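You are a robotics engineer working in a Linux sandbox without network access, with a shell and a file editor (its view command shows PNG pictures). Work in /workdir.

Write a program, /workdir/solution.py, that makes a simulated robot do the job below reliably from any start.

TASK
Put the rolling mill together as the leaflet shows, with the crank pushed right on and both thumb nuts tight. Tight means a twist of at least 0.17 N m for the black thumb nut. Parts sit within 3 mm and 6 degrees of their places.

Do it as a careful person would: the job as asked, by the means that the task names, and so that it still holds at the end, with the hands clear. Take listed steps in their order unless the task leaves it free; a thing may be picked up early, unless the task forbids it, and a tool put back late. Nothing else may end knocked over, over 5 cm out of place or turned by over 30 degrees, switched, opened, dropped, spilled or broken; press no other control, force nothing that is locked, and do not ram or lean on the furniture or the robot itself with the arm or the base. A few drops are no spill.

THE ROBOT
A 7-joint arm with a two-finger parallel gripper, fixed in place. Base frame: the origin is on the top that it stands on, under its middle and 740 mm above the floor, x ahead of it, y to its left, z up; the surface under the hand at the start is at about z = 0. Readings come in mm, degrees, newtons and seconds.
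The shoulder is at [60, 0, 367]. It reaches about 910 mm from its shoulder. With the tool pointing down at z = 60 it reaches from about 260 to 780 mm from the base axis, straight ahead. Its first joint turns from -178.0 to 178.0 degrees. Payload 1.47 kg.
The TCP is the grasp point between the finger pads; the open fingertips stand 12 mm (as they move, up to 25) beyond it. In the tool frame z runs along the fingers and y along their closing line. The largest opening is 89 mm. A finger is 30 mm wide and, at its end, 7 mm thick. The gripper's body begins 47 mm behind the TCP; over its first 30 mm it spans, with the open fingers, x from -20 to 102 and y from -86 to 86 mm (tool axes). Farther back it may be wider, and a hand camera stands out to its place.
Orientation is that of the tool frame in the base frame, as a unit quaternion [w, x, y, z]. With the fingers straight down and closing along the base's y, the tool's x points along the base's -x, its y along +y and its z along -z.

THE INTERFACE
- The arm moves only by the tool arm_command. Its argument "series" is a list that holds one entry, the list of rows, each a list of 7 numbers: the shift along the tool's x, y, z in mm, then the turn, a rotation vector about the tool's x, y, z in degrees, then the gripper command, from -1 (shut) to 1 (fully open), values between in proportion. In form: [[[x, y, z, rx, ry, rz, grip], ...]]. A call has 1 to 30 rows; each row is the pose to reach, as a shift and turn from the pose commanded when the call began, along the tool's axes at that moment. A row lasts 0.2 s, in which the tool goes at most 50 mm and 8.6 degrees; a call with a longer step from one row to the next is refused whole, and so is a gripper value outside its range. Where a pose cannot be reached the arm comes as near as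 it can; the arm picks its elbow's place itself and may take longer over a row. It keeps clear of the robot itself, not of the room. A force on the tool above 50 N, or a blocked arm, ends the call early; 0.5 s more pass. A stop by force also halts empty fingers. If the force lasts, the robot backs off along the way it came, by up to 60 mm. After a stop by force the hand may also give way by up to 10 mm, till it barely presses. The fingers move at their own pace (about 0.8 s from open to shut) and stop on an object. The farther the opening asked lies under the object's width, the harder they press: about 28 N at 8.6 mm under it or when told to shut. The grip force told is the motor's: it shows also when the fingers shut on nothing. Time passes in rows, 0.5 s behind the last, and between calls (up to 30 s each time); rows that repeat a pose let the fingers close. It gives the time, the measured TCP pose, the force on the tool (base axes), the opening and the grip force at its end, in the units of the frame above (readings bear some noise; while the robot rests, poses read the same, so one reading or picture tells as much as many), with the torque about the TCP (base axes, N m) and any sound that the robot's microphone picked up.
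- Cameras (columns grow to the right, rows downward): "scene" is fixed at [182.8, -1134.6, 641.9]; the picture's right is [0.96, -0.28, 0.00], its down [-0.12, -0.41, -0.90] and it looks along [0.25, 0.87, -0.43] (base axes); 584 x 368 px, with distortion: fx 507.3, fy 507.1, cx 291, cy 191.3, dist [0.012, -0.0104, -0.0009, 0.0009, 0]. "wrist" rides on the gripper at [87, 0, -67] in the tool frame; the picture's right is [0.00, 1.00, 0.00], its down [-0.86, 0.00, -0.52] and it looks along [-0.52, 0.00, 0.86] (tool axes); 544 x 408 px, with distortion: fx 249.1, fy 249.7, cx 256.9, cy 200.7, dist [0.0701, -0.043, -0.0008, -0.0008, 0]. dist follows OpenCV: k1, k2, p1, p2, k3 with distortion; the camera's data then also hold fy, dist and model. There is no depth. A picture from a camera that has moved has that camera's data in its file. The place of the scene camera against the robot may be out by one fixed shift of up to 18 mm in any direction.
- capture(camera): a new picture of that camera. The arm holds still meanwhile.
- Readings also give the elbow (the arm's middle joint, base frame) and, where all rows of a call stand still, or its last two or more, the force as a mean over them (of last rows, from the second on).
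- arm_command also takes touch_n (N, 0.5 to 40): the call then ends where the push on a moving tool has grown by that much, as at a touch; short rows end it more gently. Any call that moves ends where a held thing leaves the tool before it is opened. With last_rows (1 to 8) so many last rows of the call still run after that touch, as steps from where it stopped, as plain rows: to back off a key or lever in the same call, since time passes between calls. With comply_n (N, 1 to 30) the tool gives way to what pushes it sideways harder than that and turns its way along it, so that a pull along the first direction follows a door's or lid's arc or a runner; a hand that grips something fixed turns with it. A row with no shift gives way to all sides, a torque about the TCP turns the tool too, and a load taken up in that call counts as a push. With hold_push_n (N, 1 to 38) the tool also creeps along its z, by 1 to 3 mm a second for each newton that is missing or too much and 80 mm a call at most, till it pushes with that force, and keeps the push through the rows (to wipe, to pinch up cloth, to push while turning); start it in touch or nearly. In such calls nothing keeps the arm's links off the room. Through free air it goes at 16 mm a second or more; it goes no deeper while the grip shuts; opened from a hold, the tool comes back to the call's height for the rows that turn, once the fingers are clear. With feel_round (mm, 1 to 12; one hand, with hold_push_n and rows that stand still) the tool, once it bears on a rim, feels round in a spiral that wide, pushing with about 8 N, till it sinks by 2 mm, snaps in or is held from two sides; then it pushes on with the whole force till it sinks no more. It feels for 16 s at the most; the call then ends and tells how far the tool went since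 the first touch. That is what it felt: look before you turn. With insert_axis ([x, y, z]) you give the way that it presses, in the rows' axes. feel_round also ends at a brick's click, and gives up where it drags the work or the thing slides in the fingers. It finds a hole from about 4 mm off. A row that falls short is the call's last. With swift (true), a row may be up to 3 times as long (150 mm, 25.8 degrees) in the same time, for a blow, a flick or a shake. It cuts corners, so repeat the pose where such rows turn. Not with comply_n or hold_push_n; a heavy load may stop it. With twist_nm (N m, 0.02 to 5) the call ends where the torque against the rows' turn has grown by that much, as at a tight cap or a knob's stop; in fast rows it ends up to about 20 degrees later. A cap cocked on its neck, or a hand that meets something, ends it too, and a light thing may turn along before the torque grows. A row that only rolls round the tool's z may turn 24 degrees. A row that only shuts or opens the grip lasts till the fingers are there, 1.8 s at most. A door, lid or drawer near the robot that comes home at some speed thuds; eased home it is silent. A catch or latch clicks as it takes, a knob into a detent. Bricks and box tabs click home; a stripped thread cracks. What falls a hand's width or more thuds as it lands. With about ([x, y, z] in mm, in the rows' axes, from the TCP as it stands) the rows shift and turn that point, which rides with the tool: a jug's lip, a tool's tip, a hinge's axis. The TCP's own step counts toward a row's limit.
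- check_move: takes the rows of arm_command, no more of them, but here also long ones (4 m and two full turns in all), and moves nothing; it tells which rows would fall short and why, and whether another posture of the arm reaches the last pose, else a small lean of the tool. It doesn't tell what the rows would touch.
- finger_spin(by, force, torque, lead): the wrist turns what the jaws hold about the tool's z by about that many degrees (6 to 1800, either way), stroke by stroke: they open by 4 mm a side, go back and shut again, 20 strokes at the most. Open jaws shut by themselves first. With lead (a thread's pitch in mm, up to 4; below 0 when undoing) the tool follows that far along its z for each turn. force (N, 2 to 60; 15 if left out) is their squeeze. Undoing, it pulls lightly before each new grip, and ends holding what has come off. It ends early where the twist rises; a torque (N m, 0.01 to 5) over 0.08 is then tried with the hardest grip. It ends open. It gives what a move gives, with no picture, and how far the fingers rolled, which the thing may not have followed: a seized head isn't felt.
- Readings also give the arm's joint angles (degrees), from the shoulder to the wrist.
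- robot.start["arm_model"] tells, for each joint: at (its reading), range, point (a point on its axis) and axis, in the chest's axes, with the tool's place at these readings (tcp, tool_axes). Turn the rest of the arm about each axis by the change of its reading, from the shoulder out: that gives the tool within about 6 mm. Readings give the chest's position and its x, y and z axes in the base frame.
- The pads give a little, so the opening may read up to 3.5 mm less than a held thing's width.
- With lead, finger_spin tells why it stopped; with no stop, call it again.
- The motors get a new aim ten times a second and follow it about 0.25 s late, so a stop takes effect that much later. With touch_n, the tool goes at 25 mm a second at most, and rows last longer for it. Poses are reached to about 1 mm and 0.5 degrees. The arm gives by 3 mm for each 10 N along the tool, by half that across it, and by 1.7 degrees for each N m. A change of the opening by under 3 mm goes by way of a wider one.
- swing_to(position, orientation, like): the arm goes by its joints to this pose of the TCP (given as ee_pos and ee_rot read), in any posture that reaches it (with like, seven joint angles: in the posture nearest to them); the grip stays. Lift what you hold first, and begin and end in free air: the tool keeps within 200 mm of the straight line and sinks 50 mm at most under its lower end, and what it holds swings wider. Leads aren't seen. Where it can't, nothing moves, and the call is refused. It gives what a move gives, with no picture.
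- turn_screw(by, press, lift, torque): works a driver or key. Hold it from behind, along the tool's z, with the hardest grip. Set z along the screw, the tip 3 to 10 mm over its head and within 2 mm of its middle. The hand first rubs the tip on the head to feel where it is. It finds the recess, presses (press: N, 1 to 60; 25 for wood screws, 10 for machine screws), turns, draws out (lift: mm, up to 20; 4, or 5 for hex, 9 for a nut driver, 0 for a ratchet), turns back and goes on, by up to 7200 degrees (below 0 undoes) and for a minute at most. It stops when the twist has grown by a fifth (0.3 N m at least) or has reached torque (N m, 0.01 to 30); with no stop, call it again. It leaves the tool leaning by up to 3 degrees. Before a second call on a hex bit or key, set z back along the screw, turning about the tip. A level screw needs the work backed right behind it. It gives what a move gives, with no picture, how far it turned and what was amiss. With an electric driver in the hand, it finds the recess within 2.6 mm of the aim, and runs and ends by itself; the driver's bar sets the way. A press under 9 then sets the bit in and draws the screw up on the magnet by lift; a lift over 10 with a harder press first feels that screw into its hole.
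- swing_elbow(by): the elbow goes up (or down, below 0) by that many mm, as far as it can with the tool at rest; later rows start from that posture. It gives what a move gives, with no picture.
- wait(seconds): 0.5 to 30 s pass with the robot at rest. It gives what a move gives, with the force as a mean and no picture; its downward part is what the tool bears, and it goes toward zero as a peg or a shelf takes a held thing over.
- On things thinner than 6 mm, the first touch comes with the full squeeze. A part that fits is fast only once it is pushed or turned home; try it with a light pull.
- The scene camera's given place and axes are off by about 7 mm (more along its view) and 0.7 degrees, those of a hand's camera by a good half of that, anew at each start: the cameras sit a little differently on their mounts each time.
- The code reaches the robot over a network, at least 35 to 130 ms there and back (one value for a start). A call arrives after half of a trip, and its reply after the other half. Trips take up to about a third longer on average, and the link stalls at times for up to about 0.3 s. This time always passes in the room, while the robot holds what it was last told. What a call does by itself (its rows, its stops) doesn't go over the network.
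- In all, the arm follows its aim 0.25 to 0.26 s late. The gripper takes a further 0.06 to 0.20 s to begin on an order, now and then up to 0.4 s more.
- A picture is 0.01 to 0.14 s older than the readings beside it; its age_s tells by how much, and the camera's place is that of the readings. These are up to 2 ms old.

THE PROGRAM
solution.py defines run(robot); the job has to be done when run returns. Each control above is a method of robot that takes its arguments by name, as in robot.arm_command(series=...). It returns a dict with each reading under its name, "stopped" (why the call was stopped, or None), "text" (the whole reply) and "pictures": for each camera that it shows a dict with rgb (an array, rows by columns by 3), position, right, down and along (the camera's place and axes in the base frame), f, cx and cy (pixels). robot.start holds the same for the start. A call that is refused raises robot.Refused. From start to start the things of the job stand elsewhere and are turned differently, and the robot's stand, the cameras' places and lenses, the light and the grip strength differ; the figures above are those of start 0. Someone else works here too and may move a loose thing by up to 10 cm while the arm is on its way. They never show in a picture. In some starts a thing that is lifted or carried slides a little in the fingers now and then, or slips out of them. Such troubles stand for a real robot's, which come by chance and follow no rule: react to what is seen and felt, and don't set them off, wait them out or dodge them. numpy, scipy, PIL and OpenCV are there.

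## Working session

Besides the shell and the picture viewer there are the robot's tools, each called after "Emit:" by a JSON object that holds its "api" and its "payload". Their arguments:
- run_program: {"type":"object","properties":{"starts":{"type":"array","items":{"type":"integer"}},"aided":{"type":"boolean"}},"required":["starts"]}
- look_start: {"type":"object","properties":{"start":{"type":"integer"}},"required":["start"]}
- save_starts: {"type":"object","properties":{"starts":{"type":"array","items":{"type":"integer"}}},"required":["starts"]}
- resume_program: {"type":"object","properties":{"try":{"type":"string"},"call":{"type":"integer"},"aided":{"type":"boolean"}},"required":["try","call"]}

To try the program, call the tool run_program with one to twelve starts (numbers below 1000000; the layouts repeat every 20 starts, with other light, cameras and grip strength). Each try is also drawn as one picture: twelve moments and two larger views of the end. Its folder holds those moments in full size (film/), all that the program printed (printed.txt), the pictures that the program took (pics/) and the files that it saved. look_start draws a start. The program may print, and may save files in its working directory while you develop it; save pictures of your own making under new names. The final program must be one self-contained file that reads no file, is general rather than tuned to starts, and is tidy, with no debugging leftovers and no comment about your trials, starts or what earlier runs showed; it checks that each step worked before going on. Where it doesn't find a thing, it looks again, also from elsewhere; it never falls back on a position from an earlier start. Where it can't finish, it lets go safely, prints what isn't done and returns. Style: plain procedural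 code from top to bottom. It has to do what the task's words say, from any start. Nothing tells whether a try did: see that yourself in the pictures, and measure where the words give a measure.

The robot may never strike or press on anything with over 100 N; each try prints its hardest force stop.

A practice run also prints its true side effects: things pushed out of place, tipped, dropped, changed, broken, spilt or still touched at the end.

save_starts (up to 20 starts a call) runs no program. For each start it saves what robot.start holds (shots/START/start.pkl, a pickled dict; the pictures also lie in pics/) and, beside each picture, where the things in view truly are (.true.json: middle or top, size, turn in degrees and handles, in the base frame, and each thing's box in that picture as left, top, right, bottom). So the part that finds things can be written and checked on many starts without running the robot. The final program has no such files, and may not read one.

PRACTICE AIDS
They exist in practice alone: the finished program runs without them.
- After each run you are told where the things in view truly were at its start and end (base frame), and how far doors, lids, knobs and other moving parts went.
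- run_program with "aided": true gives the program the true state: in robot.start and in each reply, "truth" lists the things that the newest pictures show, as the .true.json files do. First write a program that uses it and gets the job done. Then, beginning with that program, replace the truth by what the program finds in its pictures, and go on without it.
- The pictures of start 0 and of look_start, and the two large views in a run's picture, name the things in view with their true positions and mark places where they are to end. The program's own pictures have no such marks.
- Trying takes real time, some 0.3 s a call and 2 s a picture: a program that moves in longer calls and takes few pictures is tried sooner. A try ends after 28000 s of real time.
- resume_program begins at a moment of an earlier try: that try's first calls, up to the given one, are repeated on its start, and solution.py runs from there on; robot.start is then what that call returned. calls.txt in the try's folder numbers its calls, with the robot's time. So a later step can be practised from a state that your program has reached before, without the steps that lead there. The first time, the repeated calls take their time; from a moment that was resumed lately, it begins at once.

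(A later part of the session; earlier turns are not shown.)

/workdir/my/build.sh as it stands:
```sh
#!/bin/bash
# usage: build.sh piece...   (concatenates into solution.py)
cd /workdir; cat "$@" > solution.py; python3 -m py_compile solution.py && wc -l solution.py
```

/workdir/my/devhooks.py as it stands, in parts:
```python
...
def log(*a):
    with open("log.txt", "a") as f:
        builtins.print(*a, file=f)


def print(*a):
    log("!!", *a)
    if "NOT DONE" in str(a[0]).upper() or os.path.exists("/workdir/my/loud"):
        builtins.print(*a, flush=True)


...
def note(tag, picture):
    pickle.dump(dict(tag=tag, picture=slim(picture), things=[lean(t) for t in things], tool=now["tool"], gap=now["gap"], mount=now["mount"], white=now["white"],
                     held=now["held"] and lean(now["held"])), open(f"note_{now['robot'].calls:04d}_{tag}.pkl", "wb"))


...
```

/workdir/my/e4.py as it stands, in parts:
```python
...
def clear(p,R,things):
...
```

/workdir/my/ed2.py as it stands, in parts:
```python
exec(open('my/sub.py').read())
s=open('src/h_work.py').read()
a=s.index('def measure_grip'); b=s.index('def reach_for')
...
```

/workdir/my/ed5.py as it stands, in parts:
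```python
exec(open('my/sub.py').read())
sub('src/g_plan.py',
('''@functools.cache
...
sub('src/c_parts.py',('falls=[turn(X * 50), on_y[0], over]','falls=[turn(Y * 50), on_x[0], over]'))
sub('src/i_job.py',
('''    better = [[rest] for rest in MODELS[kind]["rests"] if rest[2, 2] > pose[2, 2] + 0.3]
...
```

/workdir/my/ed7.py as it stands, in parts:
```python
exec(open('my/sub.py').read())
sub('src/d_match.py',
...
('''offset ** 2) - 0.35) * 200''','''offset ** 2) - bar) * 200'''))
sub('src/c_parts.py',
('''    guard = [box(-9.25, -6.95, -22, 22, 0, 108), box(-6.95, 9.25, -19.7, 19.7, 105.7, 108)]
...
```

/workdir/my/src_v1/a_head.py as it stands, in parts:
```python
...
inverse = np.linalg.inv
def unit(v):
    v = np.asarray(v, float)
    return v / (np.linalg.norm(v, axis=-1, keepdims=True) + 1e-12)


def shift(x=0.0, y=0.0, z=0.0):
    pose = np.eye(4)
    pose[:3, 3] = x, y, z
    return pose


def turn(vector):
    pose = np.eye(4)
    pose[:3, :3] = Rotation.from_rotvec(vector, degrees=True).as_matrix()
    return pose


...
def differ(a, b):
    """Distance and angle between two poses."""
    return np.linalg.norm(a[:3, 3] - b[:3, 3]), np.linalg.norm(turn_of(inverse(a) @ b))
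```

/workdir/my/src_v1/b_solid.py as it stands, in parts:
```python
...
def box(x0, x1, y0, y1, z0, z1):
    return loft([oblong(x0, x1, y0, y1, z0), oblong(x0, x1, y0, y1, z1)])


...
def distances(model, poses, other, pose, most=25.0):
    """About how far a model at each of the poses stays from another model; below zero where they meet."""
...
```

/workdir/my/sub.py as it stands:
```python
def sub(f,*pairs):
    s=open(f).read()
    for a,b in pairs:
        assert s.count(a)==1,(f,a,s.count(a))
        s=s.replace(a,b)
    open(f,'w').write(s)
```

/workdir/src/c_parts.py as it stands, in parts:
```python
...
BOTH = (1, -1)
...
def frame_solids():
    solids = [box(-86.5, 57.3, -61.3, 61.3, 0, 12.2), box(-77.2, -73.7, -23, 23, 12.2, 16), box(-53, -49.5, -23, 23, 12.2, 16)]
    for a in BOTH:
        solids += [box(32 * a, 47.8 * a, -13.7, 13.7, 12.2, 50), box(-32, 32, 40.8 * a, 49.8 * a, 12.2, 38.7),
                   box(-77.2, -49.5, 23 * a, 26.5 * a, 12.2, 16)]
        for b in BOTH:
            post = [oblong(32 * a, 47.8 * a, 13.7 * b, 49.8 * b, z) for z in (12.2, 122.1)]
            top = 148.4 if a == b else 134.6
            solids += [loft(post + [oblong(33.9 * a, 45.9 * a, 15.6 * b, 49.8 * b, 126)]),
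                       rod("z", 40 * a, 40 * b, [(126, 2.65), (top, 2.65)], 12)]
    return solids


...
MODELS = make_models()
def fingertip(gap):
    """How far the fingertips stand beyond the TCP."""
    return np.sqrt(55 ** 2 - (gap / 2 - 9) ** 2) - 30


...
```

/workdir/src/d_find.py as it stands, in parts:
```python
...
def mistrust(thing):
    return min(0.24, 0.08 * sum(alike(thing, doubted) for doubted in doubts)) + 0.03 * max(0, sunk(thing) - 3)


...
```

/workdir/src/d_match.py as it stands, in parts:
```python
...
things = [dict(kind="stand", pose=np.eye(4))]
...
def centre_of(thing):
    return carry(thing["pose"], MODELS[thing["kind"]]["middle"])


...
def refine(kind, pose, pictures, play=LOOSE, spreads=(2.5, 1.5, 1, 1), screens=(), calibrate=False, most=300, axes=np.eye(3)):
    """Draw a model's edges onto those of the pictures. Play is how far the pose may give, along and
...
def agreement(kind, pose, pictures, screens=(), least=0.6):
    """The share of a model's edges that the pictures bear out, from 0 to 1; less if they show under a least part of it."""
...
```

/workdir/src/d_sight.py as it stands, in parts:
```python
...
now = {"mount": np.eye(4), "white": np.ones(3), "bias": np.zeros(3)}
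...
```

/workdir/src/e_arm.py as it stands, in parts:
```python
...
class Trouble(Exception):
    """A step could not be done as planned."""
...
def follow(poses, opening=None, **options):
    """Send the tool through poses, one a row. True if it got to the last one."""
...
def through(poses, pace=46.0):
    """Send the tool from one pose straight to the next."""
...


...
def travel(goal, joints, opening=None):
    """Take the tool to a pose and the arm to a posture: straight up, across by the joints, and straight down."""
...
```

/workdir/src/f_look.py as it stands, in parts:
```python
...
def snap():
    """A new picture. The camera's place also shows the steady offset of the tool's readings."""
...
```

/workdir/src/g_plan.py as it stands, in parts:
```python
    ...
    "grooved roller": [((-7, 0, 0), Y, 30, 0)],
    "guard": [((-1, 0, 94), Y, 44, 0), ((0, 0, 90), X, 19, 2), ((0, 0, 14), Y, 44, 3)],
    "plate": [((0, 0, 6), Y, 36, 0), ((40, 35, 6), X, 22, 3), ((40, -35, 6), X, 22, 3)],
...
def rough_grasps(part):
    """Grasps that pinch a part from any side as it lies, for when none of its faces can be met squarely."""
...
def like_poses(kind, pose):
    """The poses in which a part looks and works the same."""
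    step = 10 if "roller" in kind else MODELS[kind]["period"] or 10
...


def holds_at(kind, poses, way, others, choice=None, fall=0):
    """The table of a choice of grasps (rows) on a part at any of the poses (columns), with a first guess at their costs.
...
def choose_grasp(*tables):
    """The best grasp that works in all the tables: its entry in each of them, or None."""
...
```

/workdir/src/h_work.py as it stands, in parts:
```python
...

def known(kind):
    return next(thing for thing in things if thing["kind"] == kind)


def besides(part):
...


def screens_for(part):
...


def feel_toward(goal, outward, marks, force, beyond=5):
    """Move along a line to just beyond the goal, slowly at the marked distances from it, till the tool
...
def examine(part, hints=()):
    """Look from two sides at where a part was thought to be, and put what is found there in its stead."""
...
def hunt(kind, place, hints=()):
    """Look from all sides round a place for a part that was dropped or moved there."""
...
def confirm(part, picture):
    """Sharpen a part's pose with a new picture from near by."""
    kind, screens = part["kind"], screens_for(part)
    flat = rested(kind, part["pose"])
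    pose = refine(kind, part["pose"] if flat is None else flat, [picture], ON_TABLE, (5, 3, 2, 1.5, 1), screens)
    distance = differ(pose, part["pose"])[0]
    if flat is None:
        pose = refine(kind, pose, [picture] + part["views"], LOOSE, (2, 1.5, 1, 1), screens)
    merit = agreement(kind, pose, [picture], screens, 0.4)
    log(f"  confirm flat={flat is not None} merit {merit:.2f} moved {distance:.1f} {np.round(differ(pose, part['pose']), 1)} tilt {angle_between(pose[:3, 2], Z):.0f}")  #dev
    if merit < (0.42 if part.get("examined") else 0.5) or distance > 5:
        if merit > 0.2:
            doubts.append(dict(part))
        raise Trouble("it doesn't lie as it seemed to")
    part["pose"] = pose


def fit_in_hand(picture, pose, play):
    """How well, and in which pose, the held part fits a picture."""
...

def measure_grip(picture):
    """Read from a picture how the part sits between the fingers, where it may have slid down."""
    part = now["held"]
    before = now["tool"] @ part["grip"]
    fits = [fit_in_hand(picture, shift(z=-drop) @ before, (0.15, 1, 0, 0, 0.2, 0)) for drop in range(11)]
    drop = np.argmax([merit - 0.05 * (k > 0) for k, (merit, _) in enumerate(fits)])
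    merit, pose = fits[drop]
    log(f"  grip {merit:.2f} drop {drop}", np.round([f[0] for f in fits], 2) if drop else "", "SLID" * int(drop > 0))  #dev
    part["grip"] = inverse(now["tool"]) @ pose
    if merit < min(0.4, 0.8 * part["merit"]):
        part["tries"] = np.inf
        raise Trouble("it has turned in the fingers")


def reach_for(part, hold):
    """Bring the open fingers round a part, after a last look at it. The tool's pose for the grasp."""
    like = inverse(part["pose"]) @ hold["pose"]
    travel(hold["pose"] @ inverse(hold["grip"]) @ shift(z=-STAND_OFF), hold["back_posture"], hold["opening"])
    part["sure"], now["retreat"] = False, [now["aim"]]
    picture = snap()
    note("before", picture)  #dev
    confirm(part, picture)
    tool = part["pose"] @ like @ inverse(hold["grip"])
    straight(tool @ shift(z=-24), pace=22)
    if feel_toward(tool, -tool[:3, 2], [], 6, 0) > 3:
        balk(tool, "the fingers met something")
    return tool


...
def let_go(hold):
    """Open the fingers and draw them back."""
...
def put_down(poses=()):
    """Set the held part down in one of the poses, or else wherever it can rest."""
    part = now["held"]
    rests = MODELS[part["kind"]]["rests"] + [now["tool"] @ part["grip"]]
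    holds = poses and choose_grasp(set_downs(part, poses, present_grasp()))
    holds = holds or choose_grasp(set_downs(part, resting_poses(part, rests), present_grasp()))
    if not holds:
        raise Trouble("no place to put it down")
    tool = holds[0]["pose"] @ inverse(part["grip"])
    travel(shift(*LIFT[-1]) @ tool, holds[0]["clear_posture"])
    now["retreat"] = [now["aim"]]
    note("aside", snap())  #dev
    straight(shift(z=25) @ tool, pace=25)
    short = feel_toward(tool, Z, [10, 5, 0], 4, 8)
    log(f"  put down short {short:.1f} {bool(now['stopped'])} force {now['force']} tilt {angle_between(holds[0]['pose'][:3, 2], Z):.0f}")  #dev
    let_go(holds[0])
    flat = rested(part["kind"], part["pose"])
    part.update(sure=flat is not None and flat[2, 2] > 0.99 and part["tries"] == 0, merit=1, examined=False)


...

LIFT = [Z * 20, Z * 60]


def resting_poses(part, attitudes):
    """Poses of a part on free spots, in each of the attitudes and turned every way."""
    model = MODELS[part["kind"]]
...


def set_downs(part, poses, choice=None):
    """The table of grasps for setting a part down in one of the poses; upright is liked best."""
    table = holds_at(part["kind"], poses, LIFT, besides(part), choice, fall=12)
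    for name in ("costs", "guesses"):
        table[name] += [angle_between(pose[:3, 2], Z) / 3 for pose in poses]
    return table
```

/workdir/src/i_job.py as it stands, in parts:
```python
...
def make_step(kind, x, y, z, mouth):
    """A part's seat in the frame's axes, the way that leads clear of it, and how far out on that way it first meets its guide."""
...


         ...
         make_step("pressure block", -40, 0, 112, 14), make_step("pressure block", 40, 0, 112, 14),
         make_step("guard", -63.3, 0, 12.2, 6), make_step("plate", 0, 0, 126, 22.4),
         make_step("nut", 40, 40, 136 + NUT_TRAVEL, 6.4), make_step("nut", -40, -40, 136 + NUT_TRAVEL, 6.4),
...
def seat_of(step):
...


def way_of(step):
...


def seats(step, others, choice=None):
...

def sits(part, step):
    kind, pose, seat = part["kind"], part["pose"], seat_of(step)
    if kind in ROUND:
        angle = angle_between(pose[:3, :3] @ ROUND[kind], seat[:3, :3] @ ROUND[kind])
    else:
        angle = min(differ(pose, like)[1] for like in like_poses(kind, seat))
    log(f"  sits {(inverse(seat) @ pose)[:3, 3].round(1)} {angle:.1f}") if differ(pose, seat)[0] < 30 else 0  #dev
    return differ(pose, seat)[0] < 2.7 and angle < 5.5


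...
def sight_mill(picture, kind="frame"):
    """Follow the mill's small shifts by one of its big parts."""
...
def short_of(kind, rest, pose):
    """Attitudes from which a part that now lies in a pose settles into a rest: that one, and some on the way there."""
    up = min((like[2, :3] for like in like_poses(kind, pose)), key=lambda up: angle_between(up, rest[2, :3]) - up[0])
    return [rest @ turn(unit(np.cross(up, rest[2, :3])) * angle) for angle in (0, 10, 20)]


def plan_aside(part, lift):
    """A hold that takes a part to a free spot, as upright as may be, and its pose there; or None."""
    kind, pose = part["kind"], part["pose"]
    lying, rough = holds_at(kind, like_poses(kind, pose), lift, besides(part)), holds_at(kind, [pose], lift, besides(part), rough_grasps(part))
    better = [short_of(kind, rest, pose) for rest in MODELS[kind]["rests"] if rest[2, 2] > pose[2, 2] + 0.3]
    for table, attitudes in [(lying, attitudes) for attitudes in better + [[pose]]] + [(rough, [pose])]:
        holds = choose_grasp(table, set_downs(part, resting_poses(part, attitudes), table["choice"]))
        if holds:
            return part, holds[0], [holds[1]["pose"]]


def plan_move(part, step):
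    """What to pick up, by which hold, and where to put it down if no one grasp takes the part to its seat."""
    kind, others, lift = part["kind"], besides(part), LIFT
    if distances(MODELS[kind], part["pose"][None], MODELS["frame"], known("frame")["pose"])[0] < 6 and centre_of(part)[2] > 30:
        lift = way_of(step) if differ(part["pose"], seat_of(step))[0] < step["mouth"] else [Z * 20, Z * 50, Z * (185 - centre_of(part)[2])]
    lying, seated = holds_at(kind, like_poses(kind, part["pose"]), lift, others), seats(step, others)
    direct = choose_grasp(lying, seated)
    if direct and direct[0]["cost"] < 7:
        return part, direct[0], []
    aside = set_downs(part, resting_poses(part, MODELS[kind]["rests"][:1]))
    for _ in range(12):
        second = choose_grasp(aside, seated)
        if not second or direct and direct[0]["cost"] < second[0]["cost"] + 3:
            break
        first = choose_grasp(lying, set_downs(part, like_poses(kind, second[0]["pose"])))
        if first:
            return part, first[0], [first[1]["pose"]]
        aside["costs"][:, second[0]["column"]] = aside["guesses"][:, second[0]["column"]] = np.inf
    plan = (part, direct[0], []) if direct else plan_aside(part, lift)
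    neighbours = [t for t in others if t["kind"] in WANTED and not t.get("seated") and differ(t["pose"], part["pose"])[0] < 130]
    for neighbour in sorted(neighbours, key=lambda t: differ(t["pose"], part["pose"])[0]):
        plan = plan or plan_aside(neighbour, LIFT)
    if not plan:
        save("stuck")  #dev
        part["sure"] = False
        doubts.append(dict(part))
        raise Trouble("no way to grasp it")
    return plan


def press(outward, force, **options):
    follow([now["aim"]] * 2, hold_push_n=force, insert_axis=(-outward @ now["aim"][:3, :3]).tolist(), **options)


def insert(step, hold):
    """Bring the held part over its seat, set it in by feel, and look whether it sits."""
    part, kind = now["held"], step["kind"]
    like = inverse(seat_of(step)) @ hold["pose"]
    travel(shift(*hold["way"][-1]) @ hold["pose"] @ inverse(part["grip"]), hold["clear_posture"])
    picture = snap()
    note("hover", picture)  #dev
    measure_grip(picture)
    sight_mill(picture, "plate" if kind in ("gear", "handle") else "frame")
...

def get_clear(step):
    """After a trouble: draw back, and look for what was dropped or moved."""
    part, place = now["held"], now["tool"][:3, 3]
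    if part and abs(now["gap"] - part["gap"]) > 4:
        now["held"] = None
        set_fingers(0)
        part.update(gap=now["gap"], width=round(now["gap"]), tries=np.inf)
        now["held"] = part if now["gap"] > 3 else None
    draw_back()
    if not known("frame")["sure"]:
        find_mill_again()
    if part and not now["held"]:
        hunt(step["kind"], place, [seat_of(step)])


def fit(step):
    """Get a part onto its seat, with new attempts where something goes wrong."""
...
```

```bash
cd /workdir && export OMP_NUM_THREADS=1 OPENBLAS_NUM_THREADS=1 && python3 - <<'E'
exec(open('my/sub.py').read())
s=open('src/h_work.py').read()
a=s.index('def measure_grip('); b=s.index('def reach_for(')
s=s[:a]+'''def measure_grip(picture):
    """Read from a picture how the part sits between the fingers, where it may have slid down or turned. True if that is clear."""
    part, pads = now["held"], now["tool"] @ shift(z=fingertip(now["gap"]) - 8)
    before = now["tool"] @ part["grip"]
    fits = [fit_in_hand(picture, shift(z=-drop) @ before, (0.15, 1, 0, 0, 0.2, 0)) for drop in range(11)]
    drop = np.argmax([merit - 0.05 * (k > 0) for k, (merit, _) in enumerate(fits)])
    merit, pose = fits[drop]
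    log(f"  grip {merit:.2f} drop {drop}", np.round([f[0] for f in fits], 2) if drop else "", "SLID" * int(drop > 0))  #dev
    turns = [pads @ turn(Y * angle * a) @ inverse(pads) for angle in (4, 11, 20, 30, 42, 55, 70) for a in BOTH]
    better, turned = max((fit_in_hand(picture, change @ before, (3, 1, 3, 0, 8, 0)) for change in turns), key=lambda fit: fit[0])
    if better > merit + 0.12 and differ(turned, pose)[1] > 2.5:
        log(f"  TURNED {better:.2f} {differ(turned, pose)[1]:.0f}")  #dev
        part.update(grip=inverse(now["tool"]) @ turned, tries=np.inf)
        raise Trouble("it has turned in the fingers")
    part["grip"] = inverse(now["tool"]) @ pose
    return merit > min(0.4, 0.8 * part["merit"])


'''+s[b:]
open('src/h_work.py','w').write(s)
sub('src/h_work.py',
('''    tool = holds[0]["pose"] @ inverse(part["grip"])
    travel(shift(*LIFT[-1]) @ tool, holds[0]["clear_posture"])
    now["retreat"] = [now["aim"]]
    note("aside", snap())  #dev
''','''    travel(shift(*LIFT[-1]) @ holds[0]["pose"] @ inverse(part["grip"]), holds[0]["clear_posture"])
    note("aside", snap())  #dev
    if not measure_grip(snap()):
        part["tries"] = np.inf
    tool, now["retreat"] = holds[0]["pose"] @ inverse(part["grip"]), [now["aim"]]
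'''),
('''    part.update(sure=flat is not None and flat[2, 2] > 0.99 and part["tries"] == 0, merit=1, examined=False)
''','''    part.update(sure=flat is not None and flat[2, 2] > 0.99 and part["tries"] == 0 and part["kind"] not in TOP_HEAVY, merit=1, examined=False)
'''),
('''    table = holds_at(part["kind"], poses, LIFT, besides(part), choice, fall=12)
''','''    table = holds_at(part["kind"], poses, LIFT, besides(part), choice, fall=0 if part["kind"] in TOP_HEAVY else 12)
'''),
('''    if merit < (0.42 if part.get("examined") else 0.5) or distance > 5:''','''    if merit < max(0.3, (0.42 if part.get("examined") else 0.47) - mistrust(part)) or distance > 5:'''),
('''LIFT = [Z * 20, Z * 60]

''',''),
('''def known(kind):''','''LIFT = [Z * 20, Z * 60]
TOP_HEAVY = ("guard", "crank")


def known(kind):'''))
sub('src/h_work.py',('''    note("aside", snap())  #dev
    if not measure_grip(snap()):''','''    picture = snap()
    note("aside", picture)  #dev
    if not measure_grip(picture):'''))
sub('src/g_plan.py',('''"guard": [((-1, 0, 94), Y, 44, 0), ((0, 0, 90), X, 19, 2), ((0, 0, 14), Y, 44, 3)],''','''"guard": [((-1, 0, 87), Y, 44, 0), ((-1, 0, 98), Y, 44, 0.7), ((0, 0, 90), X, 19, 2), ((0, 0, 14), Y, 44, 3)],'''))
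sub('src/i_job.py',
('''for angle in (0, 10, 20)]''','''for angle in (0, 10, 20)[:1 if kind in TOP_HEAVY else 3]]'''),
('''plan_aside(neighbour, LIFT)''','''plan_aside(neighbour, way_up(neighbour))'''),
('''    kind, others, lift = part["kind"], besides(part), LIFT
''','''    kind, others, lift = part["kind"], besides(part), way_up(part)
'''),
('''def plan_aside(part, lift):''','''def way_up(part):
    """The shifts that take a loose part clear of its place: straight up, or out from under the robot's stand."""
    lifted = np.array([shift(z=height) @ part["pose"] for height in (30, 60, 90)])
    if distances(MODELS[part["kind"]], lifted, MODELS["stand"], np.eye(4)).min() > 12:
        return LIFT
    out = 45 * unit((centre_of(part) - MODELS["stand"]["middle"]) * (1, 1, 0))
    return [Z * 20, Z * 21 + out, Z * 60 + out]


def plan_aside(part, lift):'''))
s=open('src/i_job.py').read()
a=s.index('def insert('); b=s.index('def get_clear(')
s=s[:a]+'''def tap_round(goal, mouth):
    """Set a part down lightly at one spot after the other round its aim, till it sinks in. How far short of the goal it ends."""
    spots = sorted(itertools.product(np.arange(-2, 3) * 1.4, repeat=2), key=lambda spot: np.hypot(*spot))
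    for x, y in spots:
        aim = shift(*known("frame")["pose"][:3, :2] @ (x, y)) @ goal
        through([shift(z=max(0, mouth + 4 - (now["aim"] - aim)[2, 3])) @ now["aim"], shift(z=mouth + 4) @ aim], 20)
        short = feel_toward(aim, Z, [mouth, 0], 3, 10)
        log(f"  tap {x:.1f} {y:.1f} {short:.1f}")  #dev
        if short < mouth - 3.5:
            break
    return short


def set_in(step, goal):
    """Take the held part by feel along its guide. How far short of the goal it ends."""
    outward = unit(way_of(step)[0])
    corner = [shift(*way_of(step)[0]) @ goal] * (step["kind"] == "crank")
    now["retreat"] = [*corner, now["aim"]]
    through([*corner, shift(*outward * (step["mouth"] + 4)) @ goal], 20)
    if step["kind"] == "guard":
        return tap_round(goal, step["mouth"])
    base = now["force"]  #dev
    short = feel_toward(goal, outward, [step["mouth"], 0], 8, 10)
    log(f"  insert off {(inverse(seat_of(step)) @ (now['tool'] - goal))[:3, 3].round(1)} {bool(now['stopped'])} force {((now['force'] - base) @ seat_of(step)[:3, :3]).round(1)} gap {now['gap']}")  #dev
    for _ in range(3):
        if short > 2:
            follow([now["aim"]] * 2, hold_push_n=12, feel_round=3, insert_axis=(-outward @ now["aim"][:3, :3]).tolist())
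            short = (now["tool"] - goal)[:3, 3] @ outward
            log("  feel:", now["stopped"], (inverse(seat_of(step)) @ (now['tool'] - goal))[:3, 3].round(1), ((now['force'] - base) @ seat_of(step)[:3, :3]).round(1), now["text"].count("heard") and now["text"].split("heard")[1])  #dev
            note("feel", snap())  #dev
    return short


def check_seat(part, step, felt_home):
    """Look whether a part that was let go sits; where it was felt to, a rougher agreement will do."""
    kind, seat, picture, screens = part["kind"], part["pose"], snap(), screens_for(part)
    note("after", picture)  #dev
    play = np.r_[1 + 4 * (step["way"][0] != 0), 3, 3, 3]
    pose = refine(kind, seat, [picture], play, screens=screens, axes=seat_of(step)[:3, :3])
    merit = agreement(kind, pose, [picture], screens, 0.2)
    log(f"  after merit {merit:.2f} {felt_home}")  #dev
    part["sure"] = merit > (0.4 if felt_home else 0.55) and sits(dict(part, pose=pose), step)
    if not part["sure"]:
        found = examine(part) or hunt(kind, centre_of(part))
        if felt_home and (not found or sits(found, step, 2)):
            things[:] = besides(found) + [dict(part, sure=True)]


def insert(step, hold):
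    """Bring the held part over its seat, set it in, and look whether it sits."""
    part, like = now["held"], inverse(seat_of(step)) @ hold["pose"]
    travel(shift(*hold["way"][-1]) @ hold["pose"] @ inverse(part["grip"]), hold["clear_posture"])
    picture = snap()
    note("hover", picture)  #dev
    if not measure_grip(picture):
        part["tries"] = np.inf
        raise Trouble("it doesn't sit in the fingers as it did")
    sight_mill(picture, "plate" if step["kind"] in ("gear", "handle") else "frame")
    part["tries"] += 1
    short = set_in(step, seat_of(step) @ like @ inverse(part["grip"]))
    if short > min(5, step["mouth"] - 3) or short < -7:
        raise Trouble("it won't go in")
    thuds = now["thuds"]
    let_go(hold)
    part["pose"] = seat_of(step) @ like
    check_seat(part, step, abs(short) < 2 and thuds == now["thuds"])


'''+s[b:]
a=s.index('def press('); b=s.index('def tap_round(')
s=s[:a]+s[b:]
open('src/i_job.py','w').write(s)
sub('src/i_job.py',('def sits(part, step):','def sits(part, step, leeway=1):'),('return differ(pose, seat)[0] < 2.7 and angle < 5.5','return differ(pose, seat)[0] < 2.7 * leeway and angle < 5.5 * leeway'),
('make_step("guard", -63.3, 0, 12.2, 6)','make_step("guard", -63.3, 0, 12.2, 7)'))
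sub('src/c_parts.py',('box(-77.2, -73.7, -23, 23, 12.2, 16), box(-53, -49.5, -23, 23, 12.2, 16)]','box(-77.2, -73.7, -23, 23, 12.2, 19), box(-53, -49.5, -23, 23, 12.2, 19)]'),('box(-77.2, -49.5, 23 * a, 26.5 * a, 12.2, 16)]','box(-77.2, -49.5, 23 * a, 26.5 * a, 12.2, 19)]'))
E
grep -h -A12 " guard aside" runs/02[23]*/log.txt | grep -E "insert off|feel:" | cut -c1-200
(python3 my/mc.py 1 30 guard,crank runs/022_start* > /tmp/a.txt 2>&1 &) ; python3 my/mc.py 2 30 guard,crank runs/022_start* 2>&1 | cut -c1-200; sleep 10; cut -c1-200 /tmp/a.txt
```

```text
  insert off [ 0.2 -0.3 -0.3] True force [-0.1  0.1  0.2] gap 44.0
  insert off [-1.3 -0.5  5.5] True force [-0.6  0.1  0.5] gap 44.1
  feel: None [0.6 0.1 4.6] [-0.2  1.   8. ] 0
  feel: stopped in row 2: it sank and bears again, or is held from two sides; the commanded pose is now the measured one [ 1.8 -1.1 -2.6] [-0.7  0.8  8. ] 0
  insert off [-0.7  0.2  6.7] True force [-1.4 -0.6  0.2] gap 44.1
  feel: stopped in row 2: it sank and bears again, or is held from two sides; the commanded pose is now the measured one [ 0.6 -0.2 -0.8] [-0.5  0.2  7.1] 0
  insert off [-1.   0.4 -0.3] True force [ 0.3 -0.5  1.1] gap 44.3
  insert off [-1.1  0.6  6.8] True force [0.2 1.  1.4] gap 44.6
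  feel: None [-3.5  1.6  4.6] [-0.7 -0.3  8.8] 0
  feel: None [-4.5  0.   3.3] [-1.4 -1.9  8.8] 0
  feel: None [-3.3 -0.7  2.3] [-1.1 -0.6  9. ] 0
  insert off [ 1.2 -0.1  6.9] True force [-0.4  0.7  1.1] gap 44.1
  feel: None [ 1.8 -1.1  5.9] [-0.8  0.8  8. ] 0
  feel: None [-0.5 -1.5  5. ] [-0.8  2.4  8. ] 0
  feel: None [-0.9 -2.4  4. ] [-0.8  2.8  8.1] 0
  insert off [ 0.6 -0.6 -0.5] True force [-0.4  2.   0.4] gap 44.0
FAIL _start7 crank 2 [671.  40.  13.] r=613 ['t96 c37 l12 up0', 't96 c35 l4 up0', 't96 c35 l4 up0', 't96 c35 l4 up0', 't96 c35 l4 up0'] 13s
FAIL _start1 crank 2 [688. 439.  21.] r=766 ['STUCK'] 2s
FAIL _start1 guard 2 [ 377. -200.   17.] r=375 ['t90 c31 l0 up0', 't90 c31 l0 up0', 't90 c31 l0 up0', 't90 c31 l0 up0', 't90 c31 l0 up0'] 14s
FAIL _start8 crank 2 [524. 160.  13.] r=491 ['t96 c35 l6 up0', 't96 c35 l4 up0', 't96 c35 l4 up0', 't96 c35 l4 up0', 't96 c35 l4 up0'] 15s
OK   _start1 crank 3 [702. 442.  31.] r=780 ['R t80 c30 l30 up0', 'in c5 l30'] 3s
OK   _start7 guard 5 [ 206. -338.   54.] r=368 ['t90 c38 l30 up0', 't0 c8 l50 up0', 'in c1 l0'] 2s
OK   _start2 crank 2 [831. 159.  21.] r=788 ['t96 c40 l34 up0', 't0 c10 l36 up0', 'in c2 l20'] 2s
FAIL _start1 guard 4 [ 407. -192.   30.] r=397 ['t90 c32 l0 up0', 't90 c32 l0 up0', 't90 c32 l0 up0', 't90 c32 l0 up0', 't90 c32 l0 up0'] 23s
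OK   _start2 crank 2 [761. 241.  21.] r=741 ['t96 c38 l12 up0', 't0 c9 l46 up0', 'in c2 l20'] 3s
OK   _start1 guard 1 [415. -39.  17.] r=357 ['t90 c31 l0 up0', 't0 c9 l30 up0', 'in c1 l0'] 3s
OK   _start8 crank 2 [673. 331.  21.] r=697 ['t96 c36 l4 up0', 't0 c10 l36 up0', 'in c10 l41'] 6s
OK   _start1 guard 1 [ 312. -181.   17.] r=310 ['t90 c32 l10 up0', 't90 c31 l0 up0', 't0 c9 l30 up0', 'in c1 l0'] 9s
{'cran0': '3/3', 'cran1': '2/2', 'cran2': '5/8', 'cran3': '3/3', 'guar0': '3/3', 'guar1': '5/5', 'guar2': '1/2', 'guar3': '1/1', 'guar4': '1/2', 'guar5': '1/1'}
OK   _start1 crank 2 [743. 326.  21.] r=756 ['t96 c37 l12 up0', 't0 c9 l46 up0', 'in c2 l20'] 4s
OK   _start8 crank 3 [717. 264.  31.] r=708 ['t80 c27 l10 up0', 't0 c5 l40 up0', 'in c10 l41'] 7s
OK   _start2 guard 2 [463. 163.   9.] r=435 ['t90 c31 l0 up0', 't0 c8 l40 up0', 'in c1 l0'] 3s
FAIL _start1 guard 2 [306. -48.  17.] r=250 ['t90 c35 l0 up0', 't90 c32 l0 up0', 't90 c31 l0 up0', 't90 c31 l0 up0', 't90 c31 l0 up0'] 13s
OK   _start2 crank 2 [818.  91.  13.] r=763 ['R t96 c39 l15 up0', 't0 c9 l46 up0', 'in c2 l20'] 5s
OK   _start2 crank 1 [771. 268.  21.] r=760 ['R t96 c34 l15 up0', 't0 c10 l36 up0', 'in c2 l20'] 3s
OK   _start8 guard 3 [627. 123.  30.] r=581 ['t90 c32 l0 up0', 't0 c7 l40 up0', 'in c1 l0'] 2s
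OK   _start7 guard 5 [ 322. -356.   54.] r=442 ['t90 c38 l30 up0', 't0 c8 l50 up0', 'in c1 l0'] 2s
OK   _start2 guard 5 [514. 177.  54.] r=487 ['t90 c40 l30 up0', 't0 c9 l50 up0', 'in c1 l0'] 3s
OK   _start2 crank 1 [824. 215.  21.] r=794 ['t96 c41 l40 up0', 't0 c9 l46 up0', 'in c2 l20'] 3s
OK   _start7 crank 2 [828. 173.  21.] r=787 ['t96 c38 l26 up0', 't0 c9 l46 up0', 'in c2 l10'] 3s
OK   _start7 crank 1 [758. 129.  21.] r=710 ['t96 c36 l4 up0', 't0 c10 l36 up0', 'in c2 l10'] 3s
OK   _start2 crank 2 [757. 216.  21.] r=730 ['t96 c36 l14 up0', 't0 c10 l36 up0', 'in c2 l20'] 2s
{'cran0': '6/6', 'cran1': '4/4', 'cran2': '5/5', 'cran3': '2/2', 'guar0': '5/5', 'guar1': '1/1', 'guar2': '2/3', 'guar3': '2/2', 'guar5': '2/2'}
```

```bash
cd /workdir && export OMP_NUM_THREADS=1 OPENBLAS_NUM_THREADS=1 && python3 - <<'E'
exec(open('my/sub.py').read())
s=open('src/i_job.py').read()
a=s.index('def plan_aside('); b=s.index('    neighbours = [t for t in others')
s=s[:a]+'''def plan_stopover(part, lying, attitude, goals, dearest=np.inf):
    """A plan to lay a part on a free spot so that a second grasp takes it on to one of the goals; or None."""
    aside = set_downs(part, resting_poses(part, [attitude]))
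    for _ in range(12):
        second = choose_grasp(aside, goals)
        if not second or second[0]["cost"] > dearest:
            break
        first = choose_grasp(lying, set_downs(part, like_poses(part["kind"], second[0]["pose"]), lying["choice"]))
        if first:
            return part, first[0], [first[1]["pose"]]
        aside["costs"][:, second[0]["column"]] = aside["guesses"][:, second[0]["column"]] = np.inf


def plan_aside(part, lift):
    """A plan that takes a part to a free spot, as upright as may be, or such that it can be set upright next; or None."""
    kind, pose = part["kind"], part["pose"]
    lying, rough = holds_at(kind, like_poses(kind, pose), lift, besides(part)), holds_at(kind, [pose], lift, besides(part), rough_grasps(part))
    better = [set_downs(part, resting_poses(part, short_of(kind, rest, pose))) for rest in MODELS[kind]["rests"] if rest[2, 2] > pose[2, 2] + 0.3]
    for goals in better:
        holds = choose_grasp(lying, goals)
        if holds:
            return part, holds[0], [holds[1]["pose"]]
    for table in (lying, rough):
        plan = next(filter(None, (plan_stopover(part, table, pose, goals) for goals in better)), None)
        holds = plan or choose_grasp(table, set_downs(part, resting_poses(part, [pose]), table["choice"]))
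        if holds:
            return plan or (part, holds[0], [holds[1]["pose"]])


def plan_move(part, step):
    """What to pick up, by which hold, and where to put it down if no one grasp takes the part to its seat."""
    kind, others, lift = part["kind"], besides(part), way_up(part)
    if distances(MODELS[kind], part["pose"][None], MODELS["frame"], known("frame")["pose"])[0] < 6 and centre_of(part)[2] > 30:
        lift = way_of(step) if differ(part["pose"], seat_of(step))[0] < step["mouth"] else [Z * 20, Z * 50, Z * (185 - centre_of(part)[2])]
    lying, seated = holds_at(kind, like_poses(kind, part["pose"]), lift, others), seats(step, others)
    direct = choose_grasp(lying, seated)
    cost = direct[0]["cost"] if direct else np.inf
    plan = cost > 7 and plan_stopover(part, lying, np.eye(4), seated, cost - 3)
    plan = plan or ((part, direct[0], []) if direct else plan_aside(part, lift))
'''+s[b:]
open('src/i_job.py','w').write(s)
E
(python3 my/mc.py 1 30 guard,crank runs/022_start* > /tmp/a.txt 2>&1 &) ; python3 my/mc.py 2 30 guard,crank runs/022_start* 2>&1 | cut -c1-200; sleep 10; cut -c1-200 /tmp/a.txt
```

```text
OK   _start7 crank 2 [671.  40.  13.] r=613 ['t96 c37 l12 up0', 't0 c9 l46 up0', 'in c2 l10'] 5s
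FAIL _start1 crank 2 [688. 439.  21.] r=766 ['STUCK'] 3s
OK   _start1 guard 2 [ 377. -200.   17.] r=375 ['t90 c31 l0 up0', 't0 c8 l50 up0', 'in c1 l0'] 4s
OK   _start8 crank 2 [524. 160.  13.] r=491 ['t96 c36 l6 up0', 't0 c9 l46 up0', 'in c10 l41'] 7s
OK   _start1 crank 3 [702. 442.  31.] r=780 ['R t80 c30 l30 up0', 'in c5 l30'] 3s
OK   _start7 guard 5 [ 206. -338.   54.] r=368 ['t90 c38 l30 up0', 't0 c8 l50 up0', 'in c1 l0'] 2s
OK   _start2 crank 2 [831. 159.  21.] r=788 ['t96 c41 l34 up0', 't0 c9 l46 up0', 'in c2 l20'] 2s
OK   _start1 guard 4 [ 407. -192.   30.] r=397 ['t90 c32 l0 up0', 't0 c7 l50 up0', 'in c1 l0'] 6s
OK   _start2 crank 2 [761. 241.  21.] r=741 ['t96 c38 l12 up0', 't0 c9 l46 up0', 'in c2 l20'] 3s
OK   _start1 guard 1 [415. -39.  17.] r=357 ['t90 c34 l20 up0', 't0 c8 l40 up0', 'in c1 l0'] 3s
OK   _start8 crank 2 [673. 331.  21.] r=697 ['t96 c36 l4 up0', 't0 c9 l46 up0', 'in c10 l41'] 6s
OK   _start1 guard 1 [ 312. -181.   17.] r=310 ['t90 c32 l10 up0', 't0 c8 l30 up0', 'in c1 l0'] 6s
{'cran0': '3/3', 'cran1': '2/2', 'cran2': '7/8', 'cran3': '3/3', 'guar0': '3/3', 'guar1': '5/5', 'guar2': '2/2', 'guar3': '1/1', 'guar4': '2/2', 'guar5': '1/1'}
OK   _start1 crank 2 [743. 326.  21.] r=756 ['t96 c37 l12 up0', 't0 c9 l46 up0', 'in c2 l20'] 4s
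OK   _start8 crank 3 [717. 264.  31.] r=708 ['t80 c28 l10 up0', 't0 c4 l40 up0', 'in c10 l41'] 8s
OK   _start2 guard 2 [463. 163.   9.] r=435 ['t90 c31 l0 up0', 't0 c8 l50 up0', 'in c1 l0'] 3s
OK   _start1 guard 2 [306. -48.  17.] r=250 ['t90 c35 l0 up0', 't0 c8 l40 up0', 'in c1 l0'] 3s
OK   _start2 crank 2 [818.  91.  13.] r=763 ['R t96 c39 l15 up0', 't0 c9 l46 up0', 'in c2 l20'] 5s
OK   _start2 crank 1 [771. 268.  21.] r=760 ['R t96 c35 l15 up0', 't0 c9 l46 up0', 'in c2 l20'] 4s
OK   _start8 guard 3 [627. 123.  30.] r=581 ['t90 c32 l0 up0', 't0 c7 l40 up0', 'in c1 l0'] 2s
OK   _start7 guard 5 [ 322. -356.   54.] r=442 ['t90 c38 l30 up0', 't0 c8 l50 up0', 'in c1 l0'] 3s
OK   _start2 guard 5 [514. 177.  54.] r=487 ['t90 c40 l30 up0', 't0 c9 l50 up0', 'in c1 l0'] 3s
OK   _start2 crank 1 [824. 215.  21.] r=794 ['t96 c41 l40 up0', 't0 c9 l46 up0', 'in c2 l20'] 3s
OK   _start7 crank 2 [828. 173.  21.] r=787 ['t96 c38 l26 up0', 't0 c9 l46 up0', 'in c2 l10'] 3s
OK   _start7 crank 1 [758. 129.  21.] r=710 ['t96 c36 l4 up0', 't0 c9 l46 up0', 'in c2 l10'] 3s
OK   _start2 crank 2 [757. 216.  21.] r=730 ['t96 c37 l14 up0', 't0 c9 l46 up0', 'in c2 l20'] 3s
{'cran0': '6/6', 'cran1': '4/4', 'cran2': '5/5', 'cran3': '2/2', 'guar0': '5/5', 'guar1': '1/1', 'guar2': '3/3', 'guar3': '2/2', 'guar5': '2/2'}
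```

```bash
cd /workdir && cat my/lint.py; cat > my/final.py <<'E'
"""build the final file: final.py out"""
import re,sys
out=[]
for f in open('/workdir/my/pieces').read().split():
    for l in open('/workdir/'+f):
        if l.rstrip().endswith('#dev'): continue
        out.append(re.sub(r'#final ','',l))
s=re.sub(r'\n{4,}','\n\n\n',''.join(out))
open(sys.argv[1],'w').write(s); compile(s,'s','exec'); print(len(s.splitlines()),'lines')
E
python3 my/final.py /tmp/final.py && my/build.sh $(cat my/pieces) my/devhooks.py
```

```text
import ast,sys,builtins,symtable
src=open('solution.py').read(); top=symtable.symtable(src,'s','exec'); G={s.get_name() for s in top.get_symbols() if s.is_assigned() or s.is_imported() or s.is_namespace()}
used=set()
def walk(t):
    for s in t.get_symbols():
        if s.is_global() and s.is_referenced():
            used.add(s.get_name())
            if s.get_name() not in G and not hasattr(builtins,s.get_name()): print('undefined',s.get_name(),'in',t.get_name())
        if t.get_type()=='function' and s.is_local() and not s.is_referenced() and not s.is_parameter() and s.get_name()!='_' and not any(s.get_name() in c.get_identifiers() for c in t.get_children()): print('unused local',s.get_name(),t.get_name())
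    for c in t.get_children(): walk(c)
walk(top); print('unused globals',G-used-{'run'})
1842 lines
1971 solution.py
```

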